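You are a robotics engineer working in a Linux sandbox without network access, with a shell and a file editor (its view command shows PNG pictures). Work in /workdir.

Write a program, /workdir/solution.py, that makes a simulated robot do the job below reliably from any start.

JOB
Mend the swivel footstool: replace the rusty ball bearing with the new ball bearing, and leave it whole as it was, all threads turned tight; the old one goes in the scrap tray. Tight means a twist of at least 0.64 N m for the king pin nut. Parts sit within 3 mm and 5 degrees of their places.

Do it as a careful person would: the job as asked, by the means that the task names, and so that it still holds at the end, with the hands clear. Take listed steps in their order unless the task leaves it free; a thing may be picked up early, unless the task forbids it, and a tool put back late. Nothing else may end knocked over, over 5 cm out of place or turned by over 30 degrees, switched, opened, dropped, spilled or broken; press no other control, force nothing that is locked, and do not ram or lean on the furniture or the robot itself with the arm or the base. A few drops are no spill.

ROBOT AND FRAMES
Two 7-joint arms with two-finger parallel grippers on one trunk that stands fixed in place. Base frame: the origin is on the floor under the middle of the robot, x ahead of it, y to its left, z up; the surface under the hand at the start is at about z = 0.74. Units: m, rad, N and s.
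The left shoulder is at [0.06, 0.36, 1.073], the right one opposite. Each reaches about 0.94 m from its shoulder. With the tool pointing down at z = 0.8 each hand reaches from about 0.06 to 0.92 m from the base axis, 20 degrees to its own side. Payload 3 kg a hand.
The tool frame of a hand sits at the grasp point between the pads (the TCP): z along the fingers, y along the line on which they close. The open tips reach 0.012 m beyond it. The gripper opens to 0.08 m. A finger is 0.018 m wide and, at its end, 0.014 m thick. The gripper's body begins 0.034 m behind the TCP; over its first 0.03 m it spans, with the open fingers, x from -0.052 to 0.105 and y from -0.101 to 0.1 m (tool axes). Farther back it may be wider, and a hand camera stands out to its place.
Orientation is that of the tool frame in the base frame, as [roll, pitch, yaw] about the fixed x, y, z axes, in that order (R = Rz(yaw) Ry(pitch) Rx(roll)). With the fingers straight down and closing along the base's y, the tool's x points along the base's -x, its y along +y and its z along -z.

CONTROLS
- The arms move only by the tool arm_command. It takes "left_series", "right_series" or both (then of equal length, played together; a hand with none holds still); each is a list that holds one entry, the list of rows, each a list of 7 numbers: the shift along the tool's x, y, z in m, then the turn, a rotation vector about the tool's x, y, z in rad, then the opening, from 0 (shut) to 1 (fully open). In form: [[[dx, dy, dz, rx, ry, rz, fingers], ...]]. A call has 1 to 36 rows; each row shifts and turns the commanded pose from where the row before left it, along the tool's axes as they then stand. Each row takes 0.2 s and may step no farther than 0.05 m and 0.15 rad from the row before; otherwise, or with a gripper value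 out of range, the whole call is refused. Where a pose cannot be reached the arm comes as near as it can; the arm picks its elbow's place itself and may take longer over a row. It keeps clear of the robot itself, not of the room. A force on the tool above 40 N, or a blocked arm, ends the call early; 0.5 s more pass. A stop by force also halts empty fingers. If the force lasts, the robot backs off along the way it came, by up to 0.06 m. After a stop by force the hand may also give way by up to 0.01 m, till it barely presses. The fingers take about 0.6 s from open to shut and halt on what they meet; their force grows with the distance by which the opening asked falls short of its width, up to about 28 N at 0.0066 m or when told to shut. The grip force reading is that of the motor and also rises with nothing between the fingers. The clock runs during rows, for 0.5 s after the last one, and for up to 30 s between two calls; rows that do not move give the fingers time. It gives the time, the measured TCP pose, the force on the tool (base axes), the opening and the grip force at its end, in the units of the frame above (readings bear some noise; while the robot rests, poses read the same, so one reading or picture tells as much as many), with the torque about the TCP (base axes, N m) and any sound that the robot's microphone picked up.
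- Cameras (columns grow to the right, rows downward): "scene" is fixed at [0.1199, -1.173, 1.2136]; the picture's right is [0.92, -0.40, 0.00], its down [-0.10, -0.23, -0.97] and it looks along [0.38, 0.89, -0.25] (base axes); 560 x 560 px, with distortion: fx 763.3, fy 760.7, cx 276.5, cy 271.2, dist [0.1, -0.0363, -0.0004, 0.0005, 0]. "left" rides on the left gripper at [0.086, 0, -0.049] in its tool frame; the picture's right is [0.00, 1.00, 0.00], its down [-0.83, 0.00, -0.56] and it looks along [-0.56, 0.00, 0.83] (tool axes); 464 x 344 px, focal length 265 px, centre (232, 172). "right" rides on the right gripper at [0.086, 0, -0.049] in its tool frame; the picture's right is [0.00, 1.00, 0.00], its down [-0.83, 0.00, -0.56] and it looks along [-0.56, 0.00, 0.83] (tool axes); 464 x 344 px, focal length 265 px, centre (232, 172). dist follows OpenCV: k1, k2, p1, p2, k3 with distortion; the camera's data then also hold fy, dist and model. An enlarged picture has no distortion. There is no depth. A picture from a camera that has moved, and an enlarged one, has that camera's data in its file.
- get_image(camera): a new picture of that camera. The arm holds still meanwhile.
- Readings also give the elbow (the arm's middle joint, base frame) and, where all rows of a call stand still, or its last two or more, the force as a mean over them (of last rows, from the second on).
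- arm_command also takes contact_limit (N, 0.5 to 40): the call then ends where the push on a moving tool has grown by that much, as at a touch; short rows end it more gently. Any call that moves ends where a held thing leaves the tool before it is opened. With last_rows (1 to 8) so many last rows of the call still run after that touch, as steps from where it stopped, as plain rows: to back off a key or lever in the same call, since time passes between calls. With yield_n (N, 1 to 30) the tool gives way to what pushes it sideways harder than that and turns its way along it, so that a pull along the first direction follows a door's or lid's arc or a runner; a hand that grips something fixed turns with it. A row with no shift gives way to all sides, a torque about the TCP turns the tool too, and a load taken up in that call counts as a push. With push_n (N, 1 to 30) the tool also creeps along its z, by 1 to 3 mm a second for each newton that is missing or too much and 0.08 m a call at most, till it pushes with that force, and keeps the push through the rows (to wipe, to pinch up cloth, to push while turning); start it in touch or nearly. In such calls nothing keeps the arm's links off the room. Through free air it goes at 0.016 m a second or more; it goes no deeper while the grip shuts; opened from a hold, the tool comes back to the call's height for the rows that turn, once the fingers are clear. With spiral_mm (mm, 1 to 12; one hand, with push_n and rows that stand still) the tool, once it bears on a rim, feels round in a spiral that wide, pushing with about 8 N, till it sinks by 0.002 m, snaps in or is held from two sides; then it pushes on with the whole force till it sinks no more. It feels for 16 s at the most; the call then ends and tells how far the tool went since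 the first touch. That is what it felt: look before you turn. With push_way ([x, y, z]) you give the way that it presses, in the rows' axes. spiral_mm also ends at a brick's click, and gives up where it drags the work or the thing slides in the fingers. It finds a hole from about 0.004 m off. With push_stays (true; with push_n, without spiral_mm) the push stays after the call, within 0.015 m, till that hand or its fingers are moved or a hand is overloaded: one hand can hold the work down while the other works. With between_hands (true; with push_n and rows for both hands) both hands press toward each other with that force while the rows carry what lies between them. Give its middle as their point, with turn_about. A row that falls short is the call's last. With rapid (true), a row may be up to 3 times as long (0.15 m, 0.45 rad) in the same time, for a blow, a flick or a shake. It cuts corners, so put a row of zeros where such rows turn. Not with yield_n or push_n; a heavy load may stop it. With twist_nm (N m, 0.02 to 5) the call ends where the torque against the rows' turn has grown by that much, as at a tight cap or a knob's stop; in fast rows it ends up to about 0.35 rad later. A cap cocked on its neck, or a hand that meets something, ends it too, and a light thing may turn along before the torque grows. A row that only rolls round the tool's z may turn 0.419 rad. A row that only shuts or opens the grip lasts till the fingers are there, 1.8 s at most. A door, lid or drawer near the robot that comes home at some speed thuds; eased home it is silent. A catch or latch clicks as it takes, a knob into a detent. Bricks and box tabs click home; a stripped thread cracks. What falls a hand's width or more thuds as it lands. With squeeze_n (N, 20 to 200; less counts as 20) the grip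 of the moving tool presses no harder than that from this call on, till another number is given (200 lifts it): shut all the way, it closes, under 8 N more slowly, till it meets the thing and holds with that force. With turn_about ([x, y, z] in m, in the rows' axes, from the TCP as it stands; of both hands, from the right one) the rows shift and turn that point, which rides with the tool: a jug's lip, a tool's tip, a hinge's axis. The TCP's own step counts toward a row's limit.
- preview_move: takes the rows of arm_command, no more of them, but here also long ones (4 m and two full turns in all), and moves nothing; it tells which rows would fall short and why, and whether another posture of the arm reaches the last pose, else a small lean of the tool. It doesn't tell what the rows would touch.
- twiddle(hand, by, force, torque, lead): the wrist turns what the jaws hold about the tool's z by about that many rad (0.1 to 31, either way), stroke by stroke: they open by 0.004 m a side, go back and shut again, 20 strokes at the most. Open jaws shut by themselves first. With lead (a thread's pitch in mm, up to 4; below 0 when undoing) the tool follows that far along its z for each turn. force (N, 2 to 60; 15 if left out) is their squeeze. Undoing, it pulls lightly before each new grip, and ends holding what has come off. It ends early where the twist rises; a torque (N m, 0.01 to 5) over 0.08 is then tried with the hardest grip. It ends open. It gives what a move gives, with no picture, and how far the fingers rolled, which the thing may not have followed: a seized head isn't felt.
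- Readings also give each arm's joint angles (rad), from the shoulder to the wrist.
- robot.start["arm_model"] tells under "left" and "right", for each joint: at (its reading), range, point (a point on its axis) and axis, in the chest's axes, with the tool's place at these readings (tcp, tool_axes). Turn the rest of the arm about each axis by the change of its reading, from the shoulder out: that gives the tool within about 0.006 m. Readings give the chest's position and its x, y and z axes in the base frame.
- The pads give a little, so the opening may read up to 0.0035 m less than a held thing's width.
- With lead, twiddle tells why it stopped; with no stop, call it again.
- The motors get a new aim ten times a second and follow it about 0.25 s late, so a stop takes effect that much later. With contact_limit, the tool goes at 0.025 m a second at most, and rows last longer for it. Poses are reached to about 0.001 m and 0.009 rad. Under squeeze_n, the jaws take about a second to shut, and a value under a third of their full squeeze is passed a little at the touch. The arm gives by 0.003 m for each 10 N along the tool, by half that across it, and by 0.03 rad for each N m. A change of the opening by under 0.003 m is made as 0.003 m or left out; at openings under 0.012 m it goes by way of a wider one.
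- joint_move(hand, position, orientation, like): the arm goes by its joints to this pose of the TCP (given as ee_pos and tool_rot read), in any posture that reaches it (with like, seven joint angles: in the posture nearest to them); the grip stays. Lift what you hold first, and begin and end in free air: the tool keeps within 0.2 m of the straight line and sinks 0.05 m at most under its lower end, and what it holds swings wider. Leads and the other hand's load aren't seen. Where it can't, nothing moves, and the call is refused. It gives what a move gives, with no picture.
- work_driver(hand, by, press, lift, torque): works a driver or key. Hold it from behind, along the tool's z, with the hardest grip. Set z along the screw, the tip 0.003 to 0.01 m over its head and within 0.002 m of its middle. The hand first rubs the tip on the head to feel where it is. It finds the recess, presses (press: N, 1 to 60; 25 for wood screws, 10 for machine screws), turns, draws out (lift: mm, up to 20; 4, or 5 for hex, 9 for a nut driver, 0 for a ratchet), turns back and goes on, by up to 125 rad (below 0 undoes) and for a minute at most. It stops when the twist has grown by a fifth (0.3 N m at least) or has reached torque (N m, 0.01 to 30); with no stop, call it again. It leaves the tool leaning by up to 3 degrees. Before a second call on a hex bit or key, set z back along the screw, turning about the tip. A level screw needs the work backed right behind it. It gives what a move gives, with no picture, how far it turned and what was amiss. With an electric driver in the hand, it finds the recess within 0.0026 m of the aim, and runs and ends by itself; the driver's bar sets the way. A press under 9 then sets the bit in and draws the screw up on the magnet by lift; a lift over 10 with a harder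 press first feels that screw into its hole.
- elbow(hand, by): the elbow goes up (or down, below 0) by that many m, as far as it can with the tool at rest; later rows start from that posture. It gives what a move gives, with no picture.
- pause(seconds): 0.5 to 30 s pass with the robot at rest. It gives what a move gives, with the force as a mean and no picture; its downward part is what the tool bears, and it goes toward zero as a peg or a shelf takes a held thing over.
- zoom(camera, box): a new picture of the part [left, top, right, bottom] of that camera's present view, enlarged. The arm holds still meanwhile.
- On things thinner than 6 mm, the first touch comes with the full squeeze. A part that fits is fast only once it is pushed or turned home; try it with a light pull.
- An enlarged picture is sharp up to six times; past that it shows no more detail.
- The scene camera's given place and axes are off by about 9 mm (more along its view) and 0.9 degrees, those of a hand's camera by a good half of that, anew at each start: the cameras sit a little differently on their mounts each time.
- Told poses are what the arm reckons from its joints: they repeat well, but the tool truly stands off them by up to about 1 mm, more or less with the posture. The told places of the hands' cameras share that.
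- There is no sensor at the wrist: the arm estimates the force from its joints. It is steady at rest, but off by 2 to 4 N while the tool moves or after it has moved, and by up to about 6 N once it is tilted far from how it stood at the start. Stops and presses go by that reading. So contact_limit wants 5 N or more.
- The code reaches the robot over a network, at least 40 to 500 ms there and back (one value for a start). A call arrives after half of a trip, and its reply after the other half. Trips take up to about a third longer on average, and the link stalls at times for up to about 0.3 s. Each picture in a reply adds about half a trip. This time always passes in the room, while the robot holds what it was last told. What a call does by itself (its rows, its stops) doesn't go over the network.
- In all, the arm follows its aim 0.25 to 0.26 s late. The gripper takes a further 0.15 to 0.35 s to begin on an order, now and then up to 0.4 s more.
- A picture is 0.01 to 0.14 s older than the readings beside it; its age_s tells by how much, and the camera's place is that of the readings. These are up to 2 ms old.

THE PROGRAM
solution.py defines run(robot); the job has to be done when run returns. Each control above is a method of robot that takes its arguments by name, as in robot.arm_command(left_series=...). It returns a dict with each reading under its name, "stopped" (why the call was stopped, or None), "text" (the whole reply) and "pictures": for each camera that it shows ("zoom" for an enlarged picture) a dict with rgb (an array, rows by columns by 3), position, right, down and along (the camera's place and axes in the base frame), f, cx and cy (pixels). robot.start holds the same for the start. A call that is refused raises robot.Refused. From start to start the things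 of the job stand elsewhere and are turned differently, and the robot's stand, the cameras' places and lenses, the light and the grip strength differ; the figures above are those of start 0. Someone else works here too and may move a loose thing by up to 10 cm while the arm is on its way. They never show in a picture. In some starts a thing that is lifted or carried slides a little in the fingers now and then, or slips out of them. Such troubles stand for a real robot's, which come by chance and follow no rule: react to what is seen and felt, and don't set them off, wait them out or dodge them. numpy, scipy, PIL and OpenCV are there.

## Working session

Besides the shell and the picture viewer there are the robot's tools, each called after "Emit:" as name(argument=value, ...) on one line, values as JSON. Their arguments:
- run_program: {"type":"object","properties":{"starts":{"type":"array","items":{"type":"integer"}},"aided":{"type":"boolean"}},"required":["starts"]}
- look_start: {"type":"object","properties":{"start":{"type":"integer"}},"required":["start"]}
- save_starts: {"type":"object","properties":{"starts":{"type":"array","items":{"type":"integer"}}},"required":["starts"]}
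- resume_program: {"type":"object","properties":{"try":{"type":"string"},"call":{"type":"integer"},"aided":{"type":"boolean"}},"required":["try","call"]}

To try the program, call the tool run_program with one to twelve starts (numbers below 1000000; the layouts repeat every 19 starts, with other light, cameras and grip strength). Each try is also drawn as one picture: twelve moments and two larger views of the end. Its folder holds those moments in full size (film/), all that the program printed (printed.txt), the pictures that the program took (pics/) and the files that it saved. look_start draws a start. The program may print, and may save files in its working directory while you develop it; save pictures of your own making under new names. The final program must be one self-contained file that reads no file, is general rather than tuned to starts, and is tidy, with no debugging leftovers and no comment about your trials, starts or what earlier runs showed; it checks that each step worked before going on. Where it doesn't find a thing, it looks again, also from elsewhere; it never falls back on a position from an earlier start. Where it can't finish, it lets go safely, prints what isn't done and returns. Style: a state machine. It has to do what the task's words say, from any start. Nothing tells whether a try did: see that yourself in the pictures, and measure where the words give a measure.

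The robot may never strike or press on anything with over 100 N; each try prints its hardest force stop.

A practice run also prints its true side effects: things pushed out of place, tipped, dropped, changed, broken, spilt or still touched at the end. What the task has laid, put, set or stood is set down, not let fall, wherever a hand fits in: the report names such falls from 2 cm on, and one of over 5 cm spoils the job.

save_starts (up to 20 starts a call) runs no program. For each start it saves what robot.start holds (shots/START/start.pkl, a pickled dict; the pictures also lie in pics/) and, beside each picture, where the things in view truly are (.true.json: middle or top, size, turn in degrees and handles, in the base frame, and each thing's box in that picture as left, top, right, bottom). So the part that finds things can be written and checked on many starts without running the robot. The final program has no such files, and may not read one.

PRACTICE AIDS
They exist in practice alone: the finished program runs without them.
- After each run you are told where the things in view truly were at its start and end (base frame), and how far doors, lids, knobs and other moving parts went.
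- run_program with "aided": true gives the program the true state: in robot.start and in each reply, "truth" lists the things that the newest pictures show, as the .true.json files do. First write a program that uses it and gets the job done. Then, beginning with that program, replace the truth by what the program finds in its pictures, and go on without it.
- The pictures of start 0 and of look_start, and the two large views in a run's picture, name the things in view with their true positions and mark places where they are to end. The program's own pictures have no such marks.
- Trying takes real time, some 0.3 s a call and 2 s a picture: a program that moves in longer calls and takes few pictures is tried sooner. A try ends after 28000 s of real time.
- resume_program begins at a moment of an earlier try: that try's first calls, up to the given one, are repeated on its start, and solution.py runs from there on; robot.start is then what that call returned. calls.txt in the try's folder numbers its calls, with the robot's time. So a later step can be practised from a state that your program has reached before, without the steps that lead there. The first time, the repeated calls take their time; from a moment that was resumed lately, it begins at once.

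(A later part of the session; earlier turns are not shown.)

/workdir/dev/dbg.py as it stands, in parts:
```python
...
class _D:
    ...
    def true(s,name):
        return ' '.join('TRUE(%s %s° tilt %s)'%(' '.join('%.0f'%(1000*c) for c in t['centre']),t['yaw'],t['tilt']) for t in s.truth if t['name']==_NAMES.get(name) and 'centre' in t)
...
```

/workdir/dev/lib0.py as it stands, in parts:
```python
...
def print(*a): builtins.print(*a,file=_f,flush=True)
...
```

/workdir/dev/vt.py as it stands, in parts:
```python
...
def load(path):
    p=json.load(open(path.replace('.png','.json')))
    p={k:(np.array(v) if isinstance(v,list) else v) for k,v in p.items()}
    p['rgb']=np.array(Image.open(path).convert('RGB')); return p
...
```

```bash
cd /workdir; cut -c1-330 runs/028_start3/log.txt | grep -v '^\s*$' | grep -v ' tint ' | sed -n 14,140p
```

```text
  72.6 p23 calibrated left [  1.33   0.2    8.41  -7.71  -0.97 -15.43] (605.8 282.7 909.1|-7.3° t0.0) [1.0, 0.98, 1.0, 1.0, 1.0, 1.0]
  72.6 p23 STATE lift_seat call 48 real 61 rss 128
  79.4 p24 sight left seat (605.9 282.8 909.5|-7.3° t0.3) q0.99 off [0.1 0.1 0.4] TRUE(606 281 886 -8.0° tilt 0)
  91.7 p24 lowered False -0.2
  93.8 p24 closed on seat 0.0299 29.3 (0.7 0.3 8.2|0.1° t0.4) [-0.3 -0.1  1.3]
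  98.7 p24 left STOP stopped in row 11 (left hand): the held thing left the tool; the commanded pose is now the measured one (605.6 282.6 941.3|-40.3° t0.1) [-0.5 -0.3 -1. ]
  98.7 p24 SETBACK the seat slipped out of the fingers
  98.7 p24 STATE recover call 62 real 88 rss 128
 103.8 p25 sight left seat (606.7 282.9 909.1|-39.4° t0.2) q0.99 off [ 0.8  0.2 -0.1] TRUE(607 282 886 -40.0° tilt 0)
 103.8 p25 STATE lift_seat call 66 real 95 rss 128
 110.2 p26 sight left seat (606.5 283.1 909.2|-39.3° t0.3) q1.00 off [-0.1  0.2  0.1] TRUE(607 282 886 -40.0° tilt 0)
 116.1 p26 lowered False 0.4
 118.0 p26 closed on seat 0.0299 29.5 (0.1 -0.1 7.6|0.1° t0.1) [ 0.  -0.4  1.8]
 129.4 p27 grip seat (0.8 1.4 7.5|0.4° t0.1) q0.65 slide [ 0.7  1.5 -0.1] -0.1° w 0.0299 TRUE(552 590 803 25.0° tilt 0)
 134.3 p27 set down seat True 0.4 (550.1 590.0 786.0|25.2° t0.0)
 139.4 p28 sight left seat (551.1 591.0 786.4|25.5° t0.3) q1.00 off [0.7 1.  0.4] TRUE(552 590 763 25.0° tilt 0)
 139.4 p28 STATE study_nut call 84 real 136 rss 128
 144.6 p29 sight left base (607.1 282.8 768.0|-7.4° t0.3) q0.52 off [ 1.3  0.1 -2. ] TRUE(606 281 812 -8.0° tilt 0)
 147.3 p30 sight left nut (606.5 282.4 883.1|-7.2° t0.2) q0.92 off [ 0.7 -0.3 -1. ] TRUE(606 281 880 -8.0° tilt 0)
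 151.8 p30 nut felt at 0.8845 seen at 0.8830771395168268
 154.3 p31 sight left nut (606.1 282.6 883.1|-7.2° t0.1) q0.93 off [-0.4  0.1 -1.4] TRUE(606 281 880 -8.0° tilt 0)
 158.5 p32 sight left nut (605.7 281.9 884.5|-7.2° t0.2) q1.00 off [-0.4 -0.6 -0. ] TRUE(606 281 880 -8.0° tilt 0)
 162.7 p33 sight left nut (605.8 282.8 884.3|-7.3° t0.1) q1.00 off [ 0.3  0.4 -0.2] TRUE(606 281 880 -8.0° tilt 0)
 165.2 p34 sight left nut (605.9 283.2 884.9|-7.0° t0.1) q0.96 off [0.1 0.6 0.4] TRUE(606 281 880 -8.0° tilt 0)
 169.4 p35 sight left nut (605.6 282.4 883.2|-7.8° t0.2) q0.93 off [-0.2 -0.2 -1.3] TRUE(606 281 880 -8.0° tilt 0)
 173.5 p36 sight left nut (605.7 282.6 884.2|-7.6° t0.3) q1.00 off [-0.2  0.  -0.3] TRUE(606 281 880 -8.0° tilt 0)
 176.9 p37 sight left nut (605.9 283.3 884.0|-7.6° t0.2) q0.99 off [ 0.1  0.7 -0.5] TRUE(606 281 880 -8.0° tilt 0)
 176.9 p37 calibrated left [  1.75   0.76   7.66  -7.62  -4.19 -11.85] (605.7 282.6 884.5|-7.6° t0.1) [0.93, 0.7, 0.96, 0.96, 0.92, 1.0, 0.98]
 176.9 p37 STATE loosen_nut call 106 real 169 rss 128
 184.1 p38 sight left cross (606.3 283.1 875.9|-40.2° t0.1) q0.90 off [0.5 0.5 0.4] TRUE(607 282 871 -40.0° tilt 0)
 189.6 p39 sight left spanner (558.2 -110.7 747.3|-109.0° t0.2) q0.87 off [2.5 0.2 0.9] TRUE(587 -25 745 -109.0° tilt 1)
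 194.6 p39 lowered True -2.3
 198.2 p39 closed on spanner 0.018 29.3 (-66.7 -0.9 -6.0|179.7° t0.0) [-0.1  0.2  0.1]
 207.8 p40 grip spanner (-68.8 -1.7 -5.5|-180.0° t2.0) q0.97 slide [-2.4 -0.3  2.8] -2.0° w 0.018 TRUE(696 293 915 -173.0° tilt 2)
 207.8 p41 sight left nut (605.7 282.2 884.3|-7.5° t0.0) q1.00 off [-0.1 -0.4 -0.2] TRUE(606 281 880 -8.0° tilt 0)
 210.6 p42 grip spanner (-68.9 -1.7 -5.4|-179.9° t2.4) q0.98 slide [-0.1 -0.   0.6] -0.4° w 0.018 TRUE(719 302 895 -173.0° tilt 0)
 224.1 p42 weave 10.7 [-0.3  1.8 -1.2]
 226.3 p42 jaw in 1.0 [ 3.1  2.7 -2.5]
 226.3 p43 grip spanner (-68.9 -1.7 -5.3|-179.8° t2.9) q1.00 slide [-0.   0.2  0.6] -0.4° w 0.018 TRUE(699 294 880 -173.0° tilt 1)
 226.3 p44 sight left nut (605.6 282.4 884.4|52.4° t0.1) q1.00 off [-0.1  0.3  0.1] TRUE(606 281 880 -8.0° tilt 0)
 226.3 p44 jaw offset [ 0.8  -0.6   0.41] turn 0.3
 237.3 p44 steady True (553.8 222.1 890.0|49.8° t38.1) (553.9 221.3 890.9|49.6° t38.0) 0.5708849111681189
 259.2 p44 twists [0.41 1.04 1.09 1.22 1.28 1.27 1.36 1.42 1.12 0.95 0.8  0.37 0.26 0.26] to 45.0° right [ 4.1 -0.3 13.9]
 260.5 p45 grip spanner (-68.8 1.9 -6.2|179.2° t8.5) q0.91 slide [-0.7  2.3  5.8] -5.6° w 0.0187 TRUE(664 359 881 -132.0° tilt 0)
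 260.5 p46 sight left nut (604.9 287.2 884.2|55.7° t0.0) q0.17 off [-0.7  4.8 -0.2] TRUE(602 289 880 30.0° tilt 0)
 260.5 p47 sight left nut (601.8 290.5 884.6|30.3° t0.1) q0.96 off [-3.7  8.1  0.2] TRUE(602 289 880 30.0° tilt 0)
 260.5 p47 jaw offset [-1.14 -0.31  0.55] turn 5.3
 270.5 p47 STATE unscrew_nut call 163 real 355 rss 128
 284.3 p48 grip spanner (-68.2 -1.7 -5.0|-179.9° t3.2) q0.96 slide [ 0.9 -2.6 -5.2] 5.3° w 0.018 TRUE(793 492 770 102.0° tilt 9)
 291.6 p48 set down spanner True 5.0 (777.6 582.7 746.4|101.2° t0.0)
 293.1 p48 SETBACK the spanner finds no rest there
 293.1 p48 STATE recover call 174 real 382 rss 128
 293.1 p48 STATE unscrew_nut call 174 real 382 rss 128
 301.3 p49 grip spanner (-68.3 -1.9 -8.3|-179.6° t5.5) q0.97 slide [-0.3  0.2 -0.4] -2.3° w 0.018 TRUE(402 357 780 94.0° tilt 1)
 308.1 p49 set down spanner True 4.8 (394.2 448.0 746.4|93.4° t0.0)
 313.3 p50 sight left spanner (393.0 448.7 748.0|93.4° t0.2) q0.97 off [-1.4  1.   1.6] TRUE(400 356 745 94.0° tilt 1)
 320.1 p51 sight left nut (602.4 290.5 884.3|34.0° t0.2) q0.99 off [ 0.5 -0.  -0.3] TRUE(602 289 880 34.0° tilt 0)
 331.3 p51 lowered False 1.3
 376.6 p51 twiddle -8.0 (602.3 288.9 892.8|-77.9° t0.1) 0.0263 0.1 None -7.994 5
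 384.1 p52 sight left nut (602.0 290.6 886.3|12.2° t0.1) q0.98 off [-0.4  0.1  0. ] TRUE(602 289 882 132.0° tilt 0)
 384.1 p52 STATE unscrew_nut call 203 real 522 rss 128
 384.1 p53 sight left nut (601.9 290.6 886.3|12.2° t0.1) q0.98 off [-0. -0.  0.] TRUE(602 289 882 132.0° tilt 0)
 393.5 p53 lowered False -0.2
 456.0 p53 twiddle -16.0 (602.7 289.3 891.3|92.2° t0.7) 0.0277 0.0 None -14.486 6
 464.3 p54 sight left nut (602.5 290.5 889.6|2.5° t0.2) q0.94 off [ 0.6 -0.1  1.3] TRUE(603 289 885 -118.0° tilt 0)
 464.3 p54 STATE unscrew_nut call 215 real 687 rss 128
 466.4 p55 sight left nut (602.4 290.5 889.6|2.5° t0.2) q0.90 off [-0.1  0.  -0.1] TRUE(603 289 885 -118.0° tilt 0)
 471.4 p55 lowered False 0.0
 533.1 p55 left STOP it has come off its thread and is still held (601.4 289.8 901.5|133.7° t0.3) [-1.5  1.1  0.1]
 533.1 p55 twiddle -16.0 (601.4 289.8 901.5|133.7° t0.3) 0.0166 16.5 it has come off its thread and is still held -15.359 6
 538.2 p55 SHORT left (400.0 185.0 935.0|-27.2° t0.0) (576.5 277.9 935.0|158.1° t0.6) [1.482, 1.721, -1.785, 2.185, 1.583, 1.836, 2.075] 1, -0.756, -0.124, 2.772, -0.096, 1.129, -0.209]
right_elbow: [-0.0971, -0.3452, 1.3589]
left joints allow a turn about the tool's z of: [5.585, 0.0]
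chest position: [-0.0001, -0.0001, 1.073]
chest axes: [[1.0, -0.0001, 0.0001], [0.0001, 1.0, 0.0], [-0.0001, 0.0, 1.0]]
head pan, tilt: [0.143, 0.803]
 538.2 p55 SETBACK the left arm fell short of its way
 538.2 p55 STATE recover call 222 real 842 rss 128
 538.2 p55 STATE unscrew_nut call 222 real 842 rss 128
 539.3 p55 SHORT left (400.0 185.0 935.0|-27.2° t0.0) (575.3 279.2 934.7|158.1° t0.6) [1.484, 1.721, -1.784, 2.189, 1.581, 1.834, 2.073] nt angles: [-0.161, -0.756, -0.124, 2.772, -0.096, 1.129, -0.209]
right_elbow: [-0.0971, -0.3452, 1.3589]
left joints allow a turn about the tool's z of: [5.585, 0.0]
chest position: [-0.0, -0.0001, 1.073]
chest axes: [[1.0, 0.0, 0.0], [0.0, 1.0, 0.0], [0.0, 0.0, 1.0]]
head pan, tilt: [0.143, 0.803]
 539.3 p55 SETBACK the left arm fell short of its way
 539.3 p55 STATE recover call 223 real 844 rss 128
 539.3 p55 STATE unscrew_nut call 223 real 844 rss 128
 540.5 p55 SHORT left (400.0 185.0 935.0|-27.2° t0.0) (574.5 279.9 934.6|158.1° t0.6) [1.485, 1.721, -1.784, 2.192, 1.58, 1.834, 2.072] nt angles: [-0.161, -0.756, -0.124, 2.772, -0.096, 1.129, -0.209]
right_elbow: [-0.0971, -0.3452, 1.3589]
left joints allow a turn about the tool's z of: [5.585, 0.0]
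chest position: [-0.0, -0.0001, 1.073]
chest axes: [[1.0, 0.0, 0.0], [0.0, 1.0, 0.0], [0.0, 0.0, 1.0]]
head pan, tilt: [0.143, 0.803]
 540.5 p55 SETBACK the left arm fell short of its way
 540.5 p55 STATE recover call 224 real 846 rss 128
 540.5 p55 STATE unscrew_nut call 224 real 846 rss 128
 541.6 p55 SHORT left (400.0 185.0 935.0|-27.2° t0.0) (573.6 280.8 934.5|158.1° t0.6) [1.487, 1.721, -1.784, 2.196, 1.58, 1.834, 2.068] nt angles: [-0.161, -0.756, -0.124, 2.772, -0.096, 1.129, -0.209]
right_elbow: [-0.0971, -0.3452, 1.3589]
left joints allow a turn about the tool's z of: [5.585, 0.0]
chest position: [-0.0, -0.0001, 1.073]
chest axes: [[1.0, 0.0, 0.0], [0.0, 1.0, 0.0], [0.0, 0.0, 1.0]]
head pan, tilt: [0.143, 0.803]
 541.6 p55 SETBACK the left arm fell short of its way
 541.6 p55 STATE recover call 225 real 848 rss 128
 541.6 p55 STATE unscrew_nut call 225 real 848 rss 128
 542.7 p55 SHORT left (400.0 185.0 935.0|-27.2° t0.0) (573.3 281.9 935.5|158.7° t0.6) [1.485, 1.719, -1.785, 2.196, 1.576, 1.834, 2.075] nt angles: [-0.161, -0.756, -0.124, 2.772, -0.096, 1.129, -0.209]
right_elbow: [-0.0971, -0.3452, 1.3589]
left joints allow a turn about the tool's z of: [5.585, 0.0]
chest position: [-0.0, -0.0001, 1.073]
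chest axes: [[1.0, 0.0, 0.0], [0.0, 1.0, 0.0], [0.0, 0.0, 1.0]]
head pan, tilt: [0.143, 0.803]
 542.7 p55 SETBACK the left arm fell short of its way
 542.7 p55 STATE recover call 226 real 850 rss 128
 542.7 p55 STATE unscrew_nut call 226 real 850 rss 128
 543.9 p55 SHORT left (400.0 185.0 935.0|-27.2° t0.0) (571.7 282.2 935.5|158.6° t1.0) [1.487, 1.716, -1.784, 2.204, 1.58, 1.836, 2.07] nt angles: [-0.161, -0.756, -0.124, 2.772, -0.096, 1.129, -0.209]
right_elbow: [-0.0971, -0.3452, 1.3589]
left joints allow a turn about the tool's z of: [5.585, 0.0]
chest position: [-0.0, -0.0001, 1.073]
chest axes: [[1.0, 0.0, 0.0], [0.0, 1.0, 0.0], [0.0, 0.0, 1.0]]
head pan, tilt: [0.143, 0.803]
 543.9 p55 SETBACK the left arm fell short of its way
 543.9 p55 STATE recover call 227 real 852 rss 128
 543.9 p55 STATE unscrew_nut call 227 real 852 rss 128
 545.0 p55 SHORT left (400.0 185.0 935.0|-27.2° t0.0) (570.7 283.3 935.6|158.6° t1.0) [1.489, 1.716, -1.784, 2.208, 1.578, 1.834, 2.068] nt angles: [-0.161, -0.756, -0.124, 2.772, -0.096, 1.129, -0.209]
right_elbow: [-0.0971, -0.3452, 1.3589]
left joints allow a turn about the tool's z of: [5.585, 0.0]
```

```bash
cd /workdir; ls runs/028_start5/pics | sed -n 48,58p; cat mont.py; python3 mont.py /tmp/a.png 3 $(ls runs/028_start5/pics/*.png | sed -n 49,56p) runs/028_start5/film/09_283s.png
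```

```text
053_zoom.png
055_zoom.json
055_zoom.png
058_zoom.json
058_zoom.png
062_left.json
062_left.png
075_left.json
075_left.png
082_left.json
082_left.png
import sys
from PIL import Image, ImageDraw
import os
out=sys.argv[1]; cols=int(sys.argv[2]); fs=sys.argv[3:]
sc=float(os.environ.get('SC','1'))
ims=[Image.open(f).convert('RGB') for f in fs]
ims=[i.resize((int(i.width*sc),int(i.height*sc)),Image.LANCZOS) for i in ims]
w=max(i.width for i in ims);h=max(i.height for i in ims)
rows=(len(ims)+cols-1)//cols
W=Image.new('RGB',(w*cols,h*rows))
for k,i in enumerate(ims):
    W.paste(i,(w*(k%cols),h*(k//cols)))
    ImageDraw.Draw(W).text((w*(k%cols)+3,h*(k//cols)+3),'/'.join(fs[k].split('/')[-3::2]),fill=(255,255,0))
W.save(out)
```

View /tmp/a.png

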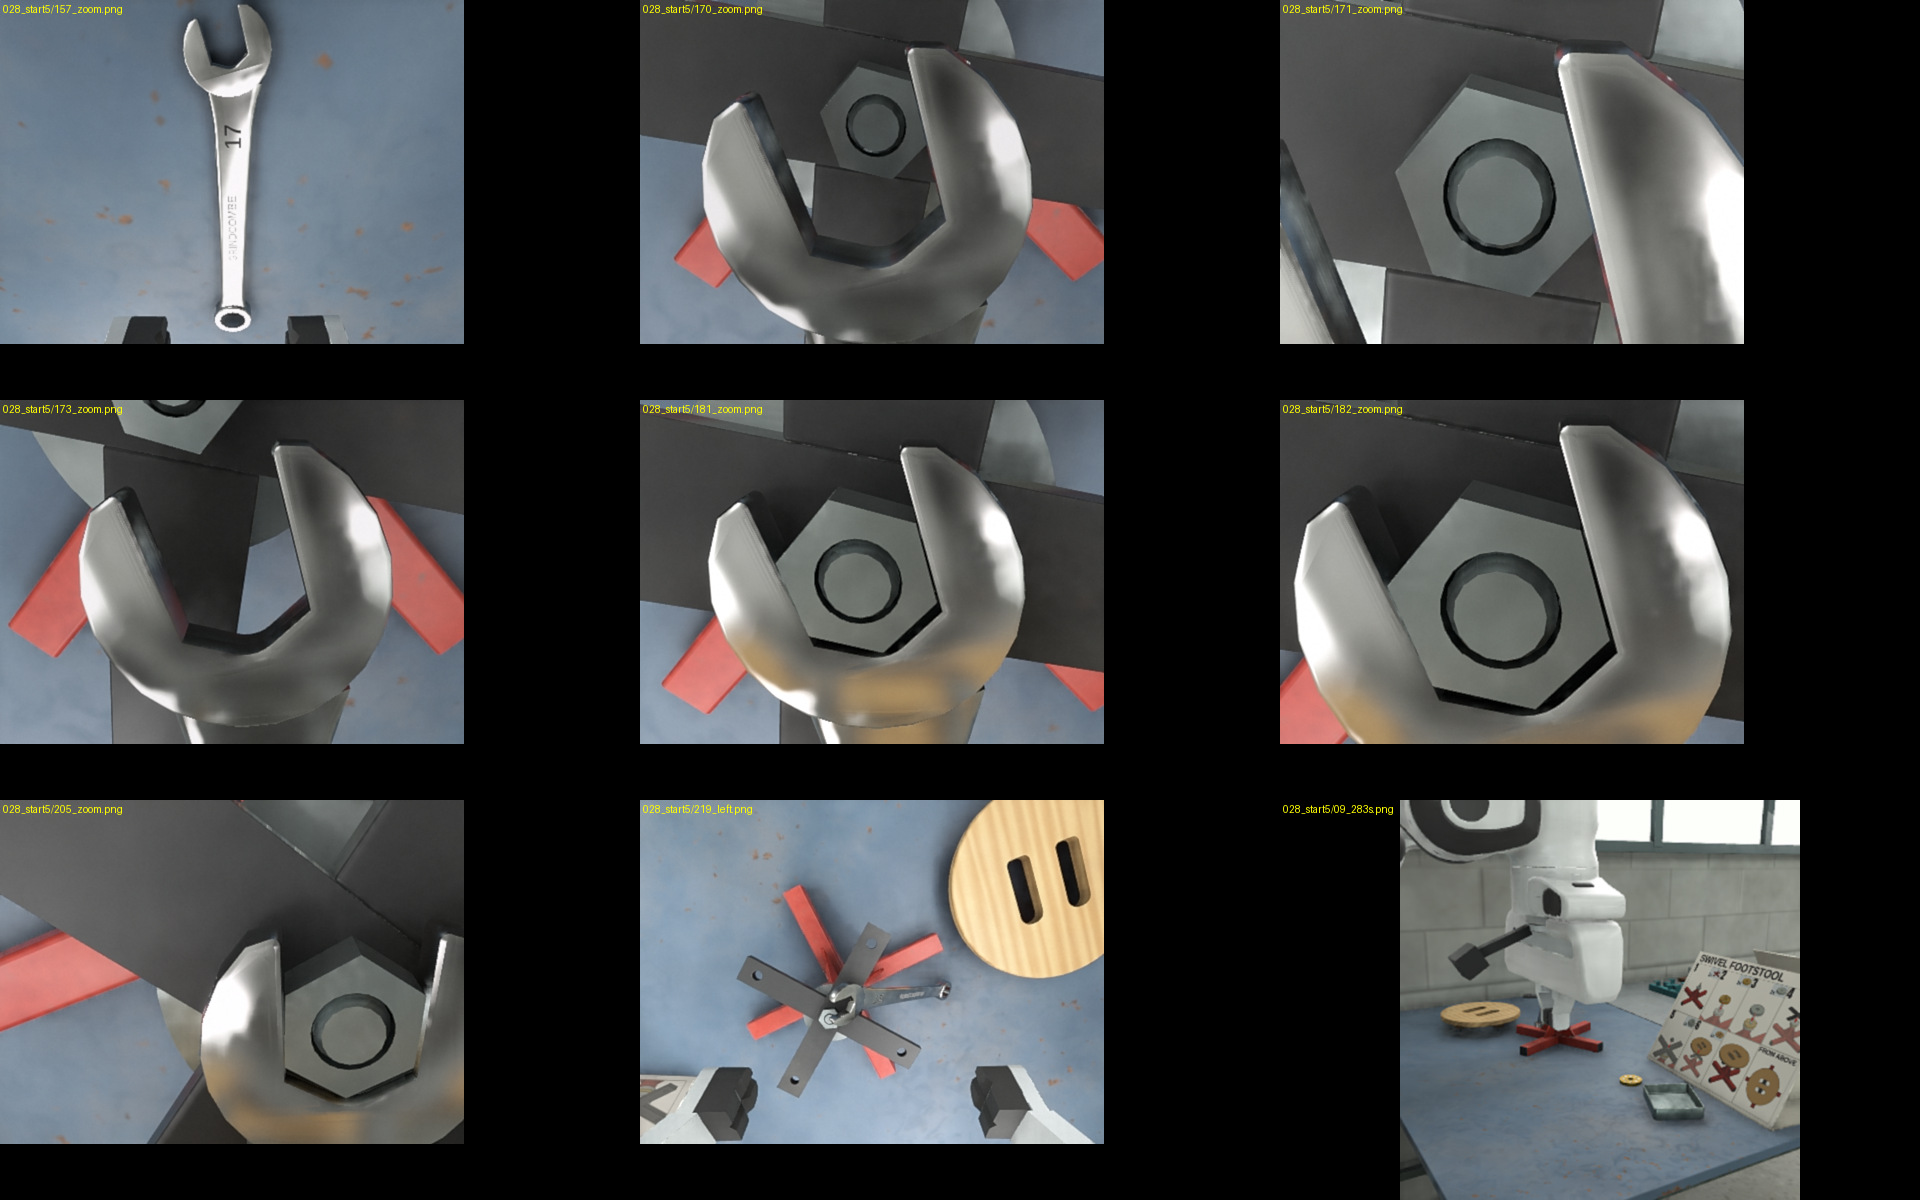

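```bash
cd /workdir; grep -l push_stays runs/*/solution.py; for d in runs/0*; do echo "$d $(tail -1 $d/calls.txt | cut -c1-80)"; done; grep -h twists runs/*/log.txt runs/*/printed.txt | cut -c1-200; nproc; free -g; tail -30 runs/028_start3/calls.txt | cut -c1-200 | head -12
```

```text
runs/015_start3/solution.py
runs/002_start0 8 4.8 s zoom
runs/003_start0 10 13.0 s preview_move
runs/004_start0 23 36.5 s zoom
runs/005_start0 35 74.2 s zoom
runs/006_start0 11 15.9 s zoom
runs/007_start0 12 14.7 s get_image
runs/008_start0 45 54.9 s get_image
runs/009_start0 55 84.6 s zoom
runs/009_start18 55 74.2 s zoom
runs/009_start3 55 82.8 s zoom
runs/010_start3 85 127.8 s get_image
runs/011_start3 87 133.7 s get_image
runs/012_start3 122 178.5 s arm_command
runs/013_start3 121 177.7 s arm_command
runs/014_start3 126 186.6 s get_image
runs/015_start3 129 189.1 s get_image
runs/016_start3 131 192.8 s get_image
runs/017_start3 131 202.6 s zoom
runs/018_start3 140 469.8 s zoom
runs/019_start3 156 585.4 s zoom
runs/020_start0 9 13.8 s get_image
runs/020_start1 9 12.2 s get_image
runs/020_start2 9 11.8 s get_image
runs/020_start3 9 14.3 s get_image
runs/020_start4 9 11.1 s get_image
runs/020_start5 9 11.9 s get_image
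runs/020_start6 9 14.4 s get_image
runs/020_start7 9 11.0 s get_image
runs/020_start8 9 10.7 s get_image
runs/020_start9 9 11.5 s get_image
runs/021_start3 58 97.2 s get_image
runs/022_start3 57 96.8 s arm_command
runs/023_start3 58 97.2 s get_image
runs/024_start3 57 94.7 s get_image
runs/025_start3 155 263.8 s get_image
runs/026_start3 243 569.4 s zoom
runs/027_start3 373 790.4 s zoom
runs/028_start14 566 1070.5 s arm_command
runs/028_start3 235 554.3 s arm_command
runs/028_start5 313 424.7 s arm_command
 219.1 p15 twists [-0.06  0.82  1.11  1.06  1.15  1.3   1.11  1.07  1.04  0.96  0.8   0.51  0.34  0.16] to 40.0° right [-1.3 -2.6 15.8]
 289.3 p22 twists [0.13 0.14 0.11 0.1  0.1  0.18 0.2  0.07 0.14 0.15 0.11 0.12 0.03 0.19] to 40.0° right [-1.7 -4.9 15.7]
 226.3 p51 twists [ 0.23  0.99  1.25  1.15  1.2   1.06  1.03  0.95  0.66  0.29  0.02 -0.11  0.11  0.16] to 45.0° right [ 0.9  0.  17.4]
 950.8 p104 twists [0.56 0.61 0.92 0.84 1.12] to 13.8° right [-2.8  0.2 19.4]
 259.2 p44 twists [0.41 1.04 1.09 1.22 1.28 1.27 1.36 1.42 1.12 0.95 0.8  0.37 0.26 0.26] to 45.0° right [ 4.1 -0.3 13.9]
 258.2 p51 twists [0.33 0.79 0.99 0.89 1.02 1.11 1.18 1.33 1.39 1.41 1.44 1.52 1.38 1.4 ] to 45.0° right [-2.7 -5.3 17.2]
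2
               total        used        free      shared  buff/cache   available
Mem:               3           0           3           0           0           3
Swap:              0           0           0
206 388.4 s arm_command
207 389.7 s arm_command
208 391.0 s arm_command
209 393.5 s arm_command
210 456.0 s twiddle
211 458.1 s arm_command
212 459.4 s arm_command
213 463.0 s arm_command
214 464.3 s arm_command
215 464.7 s zoom
216 466.4 s arm_command
217 466.7 s zoom
```

```bash
cd /workdir; python3 - <<'E'
import json,glob,math
for s in range(19):
    f=glob.glob(f'shots/{s}/pics/*scene.true.json')[0]
    t=json.load(open(f))
    t=t if isinstance(t,list) else t.get('things',t)
    for x in t:
        if x['name']=='footstool base':
            c=x.get('centre') or x.get('middle'); b=math.degrees(math.atan2(-0.36-c[1],0.06-c[0]))
            print(s,c,x.get('yaw'),x.get('size'),'to right shoulder %.0f'%b,'foot off %.0f'%((x['yaw']-b+45)%90-45),'dist %.3f'%math.hypot(c[0]-.06,c[1]+.36))
print(json.dumps(t)[:2500])
E
```

```text
0 [0.582, 0.161, 0.812] -78.0 [0.28, 0.28, 0.145] to right shoulder -135 foot off -33 dist 0.738
1 [0.572, 0.247, 0.812] 5.0 [0.28, 0.28, 0.145] to right shoulder -130 foot off -45 dist 0.794
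2 [0.785, 0.167, 0.812] -19.0 [0.28, 0.28, 0.145] to right shoulder -144 foot off 35 dist 0.896
3 [0.606, 0.281, 0.812] -8.0 [0.28, 0.28, 0.145] to right shoulder -130 foot off 32 dist 0.842
4 [0.677, 0.19, 0.812] -85.0 [0.28, 0.28, 0.145] to right shoulder -138 foot off -37 dist 0.827
5 [0.77, 0.299, 0.812] -82.0 [0.28, 0.28, 0.145] to right shoulder -137 foot off -35 dist 0.969
6 [0.579, 0.332, 0.812] -44.0 [0.28, 0.28, 0.145] to right shoulder -127 foot off -7 dist 0.865
7 [0.585, 0.172, 0.812] -20.0 [0.28, 0.28, 0.145] to right shoulder -135 foot off 25 dist 0.747
8 [0.589, 0.23, 0.812] -43.0 [0.28, 0.28, 0.145] to right shoulder -132 foot off -1 dist 0.792
9 [0.682, 0.331, 0.812] -91.0 [0.28, 0.28, 0.145] to right shoulder -132 foot off 41 dist 0.930
10 [0.641, 0.352, 0.812] -121.0 [0.28, 0.28, 0.145] to right shoulder -129 foot off 8 dist 0.919
11 [0.684, 0.239, 0.812] -82.0 [0.28, 0.28, 0.145] to right shoulder -136 foot off -36 dist 0.865
12 [0.683, 0.345, 0.812] -93.0 [0.28, 0.28, 0.145] to right shoulder -131 foot off 38 dist 0.941
13 [0.584, 0.256, 0.812] -39.0 [0.28, 0.28, 0.145] to right shoulder -130 foot off 1 dist 0.809
14 [0.684, 0.153, 0.812] -62.0 [0.28, 0.28, 0.145] to right shoulder -141 foot off -11 dist 0.808
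15 [0.797, 0.282, 0.812] 12.0 [0.28, 0.28, 0.145] to right shoulder -139 foot off -29 dist 0.977
16 [0.634, 0.318, 0.812] -50.0 [0.28, 0.28, 0.145] to right shoulder -130 foot off -10 dist 0.888
17 [0.719, 0.366, 0.812] -68.0 [0.28, 0.28, 0.145] to right shoulder -132 foot off -26 dist 0.980
18 [0.799, 0.236, 0.812] -6.0 [0.28, 0.28, 0.145] to right shoulder -141 foot off -45 dist 0.949
[{"name": "footstool base", "centre": [0.799, 0.236, 0.812], "size": [0.28, 0.28, 0.145], "yaw": -6.0, "tilt": 0, "foot_top_z": [0.74, 0.884], "box": [153, 215, 284, 306]}, {"name": "new ball bearing", "centre": [0.75, -0.055, 0.745], "size": [0.05, 0.05, 0.01], "yaw": -107.0, "tilt": 0, "foot_top_z": [0.74, 0.75], "box": [296, 352, 326, 381]}, {"name": "seat cross", "centre": [0.799, 0.236, 0.871], "size": [0.18, 0.18, 0.008], "yaw": -6.0, "tilt": 0, "foot_top_z": [0.867, 0.875], "box": [192, 186, 244, 217]}, {"name": "round wooden seat", "centre": [0.799, 0.236, 0.886], "size": [0.23, 0.23, 0.046], "yaw": -6.0, "tilt": 0, "foot_top_z": [0.863, 0.909], "box": [147, 149, 282, 249]}, {"name": "king pin nut", "centre": [0.799, 0.236, 0.88], "size": [0.017, 0.02, 0.008], "yaw": -6.0, "tilt": 0, "foot_top_z": [0.876, 0.884], "box": [213, 205, 222, 210]}, {"name": "swivel scrap", "top": [0.756, -0.232, 0.744], "size": [0.114, 0.094], "yaw": -105.0}, {"name": "spanner", "centre": [0.618, -0.192, 0.745], "size": [0.215, 0.039, 0.011], "yaw": -83.0, "tilt": 1, "foot_top_z": [0.738, 0.752], "handles": [[0.617, -0.193, 0.745]], "box": [256, 432, 379, 541]}]
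```

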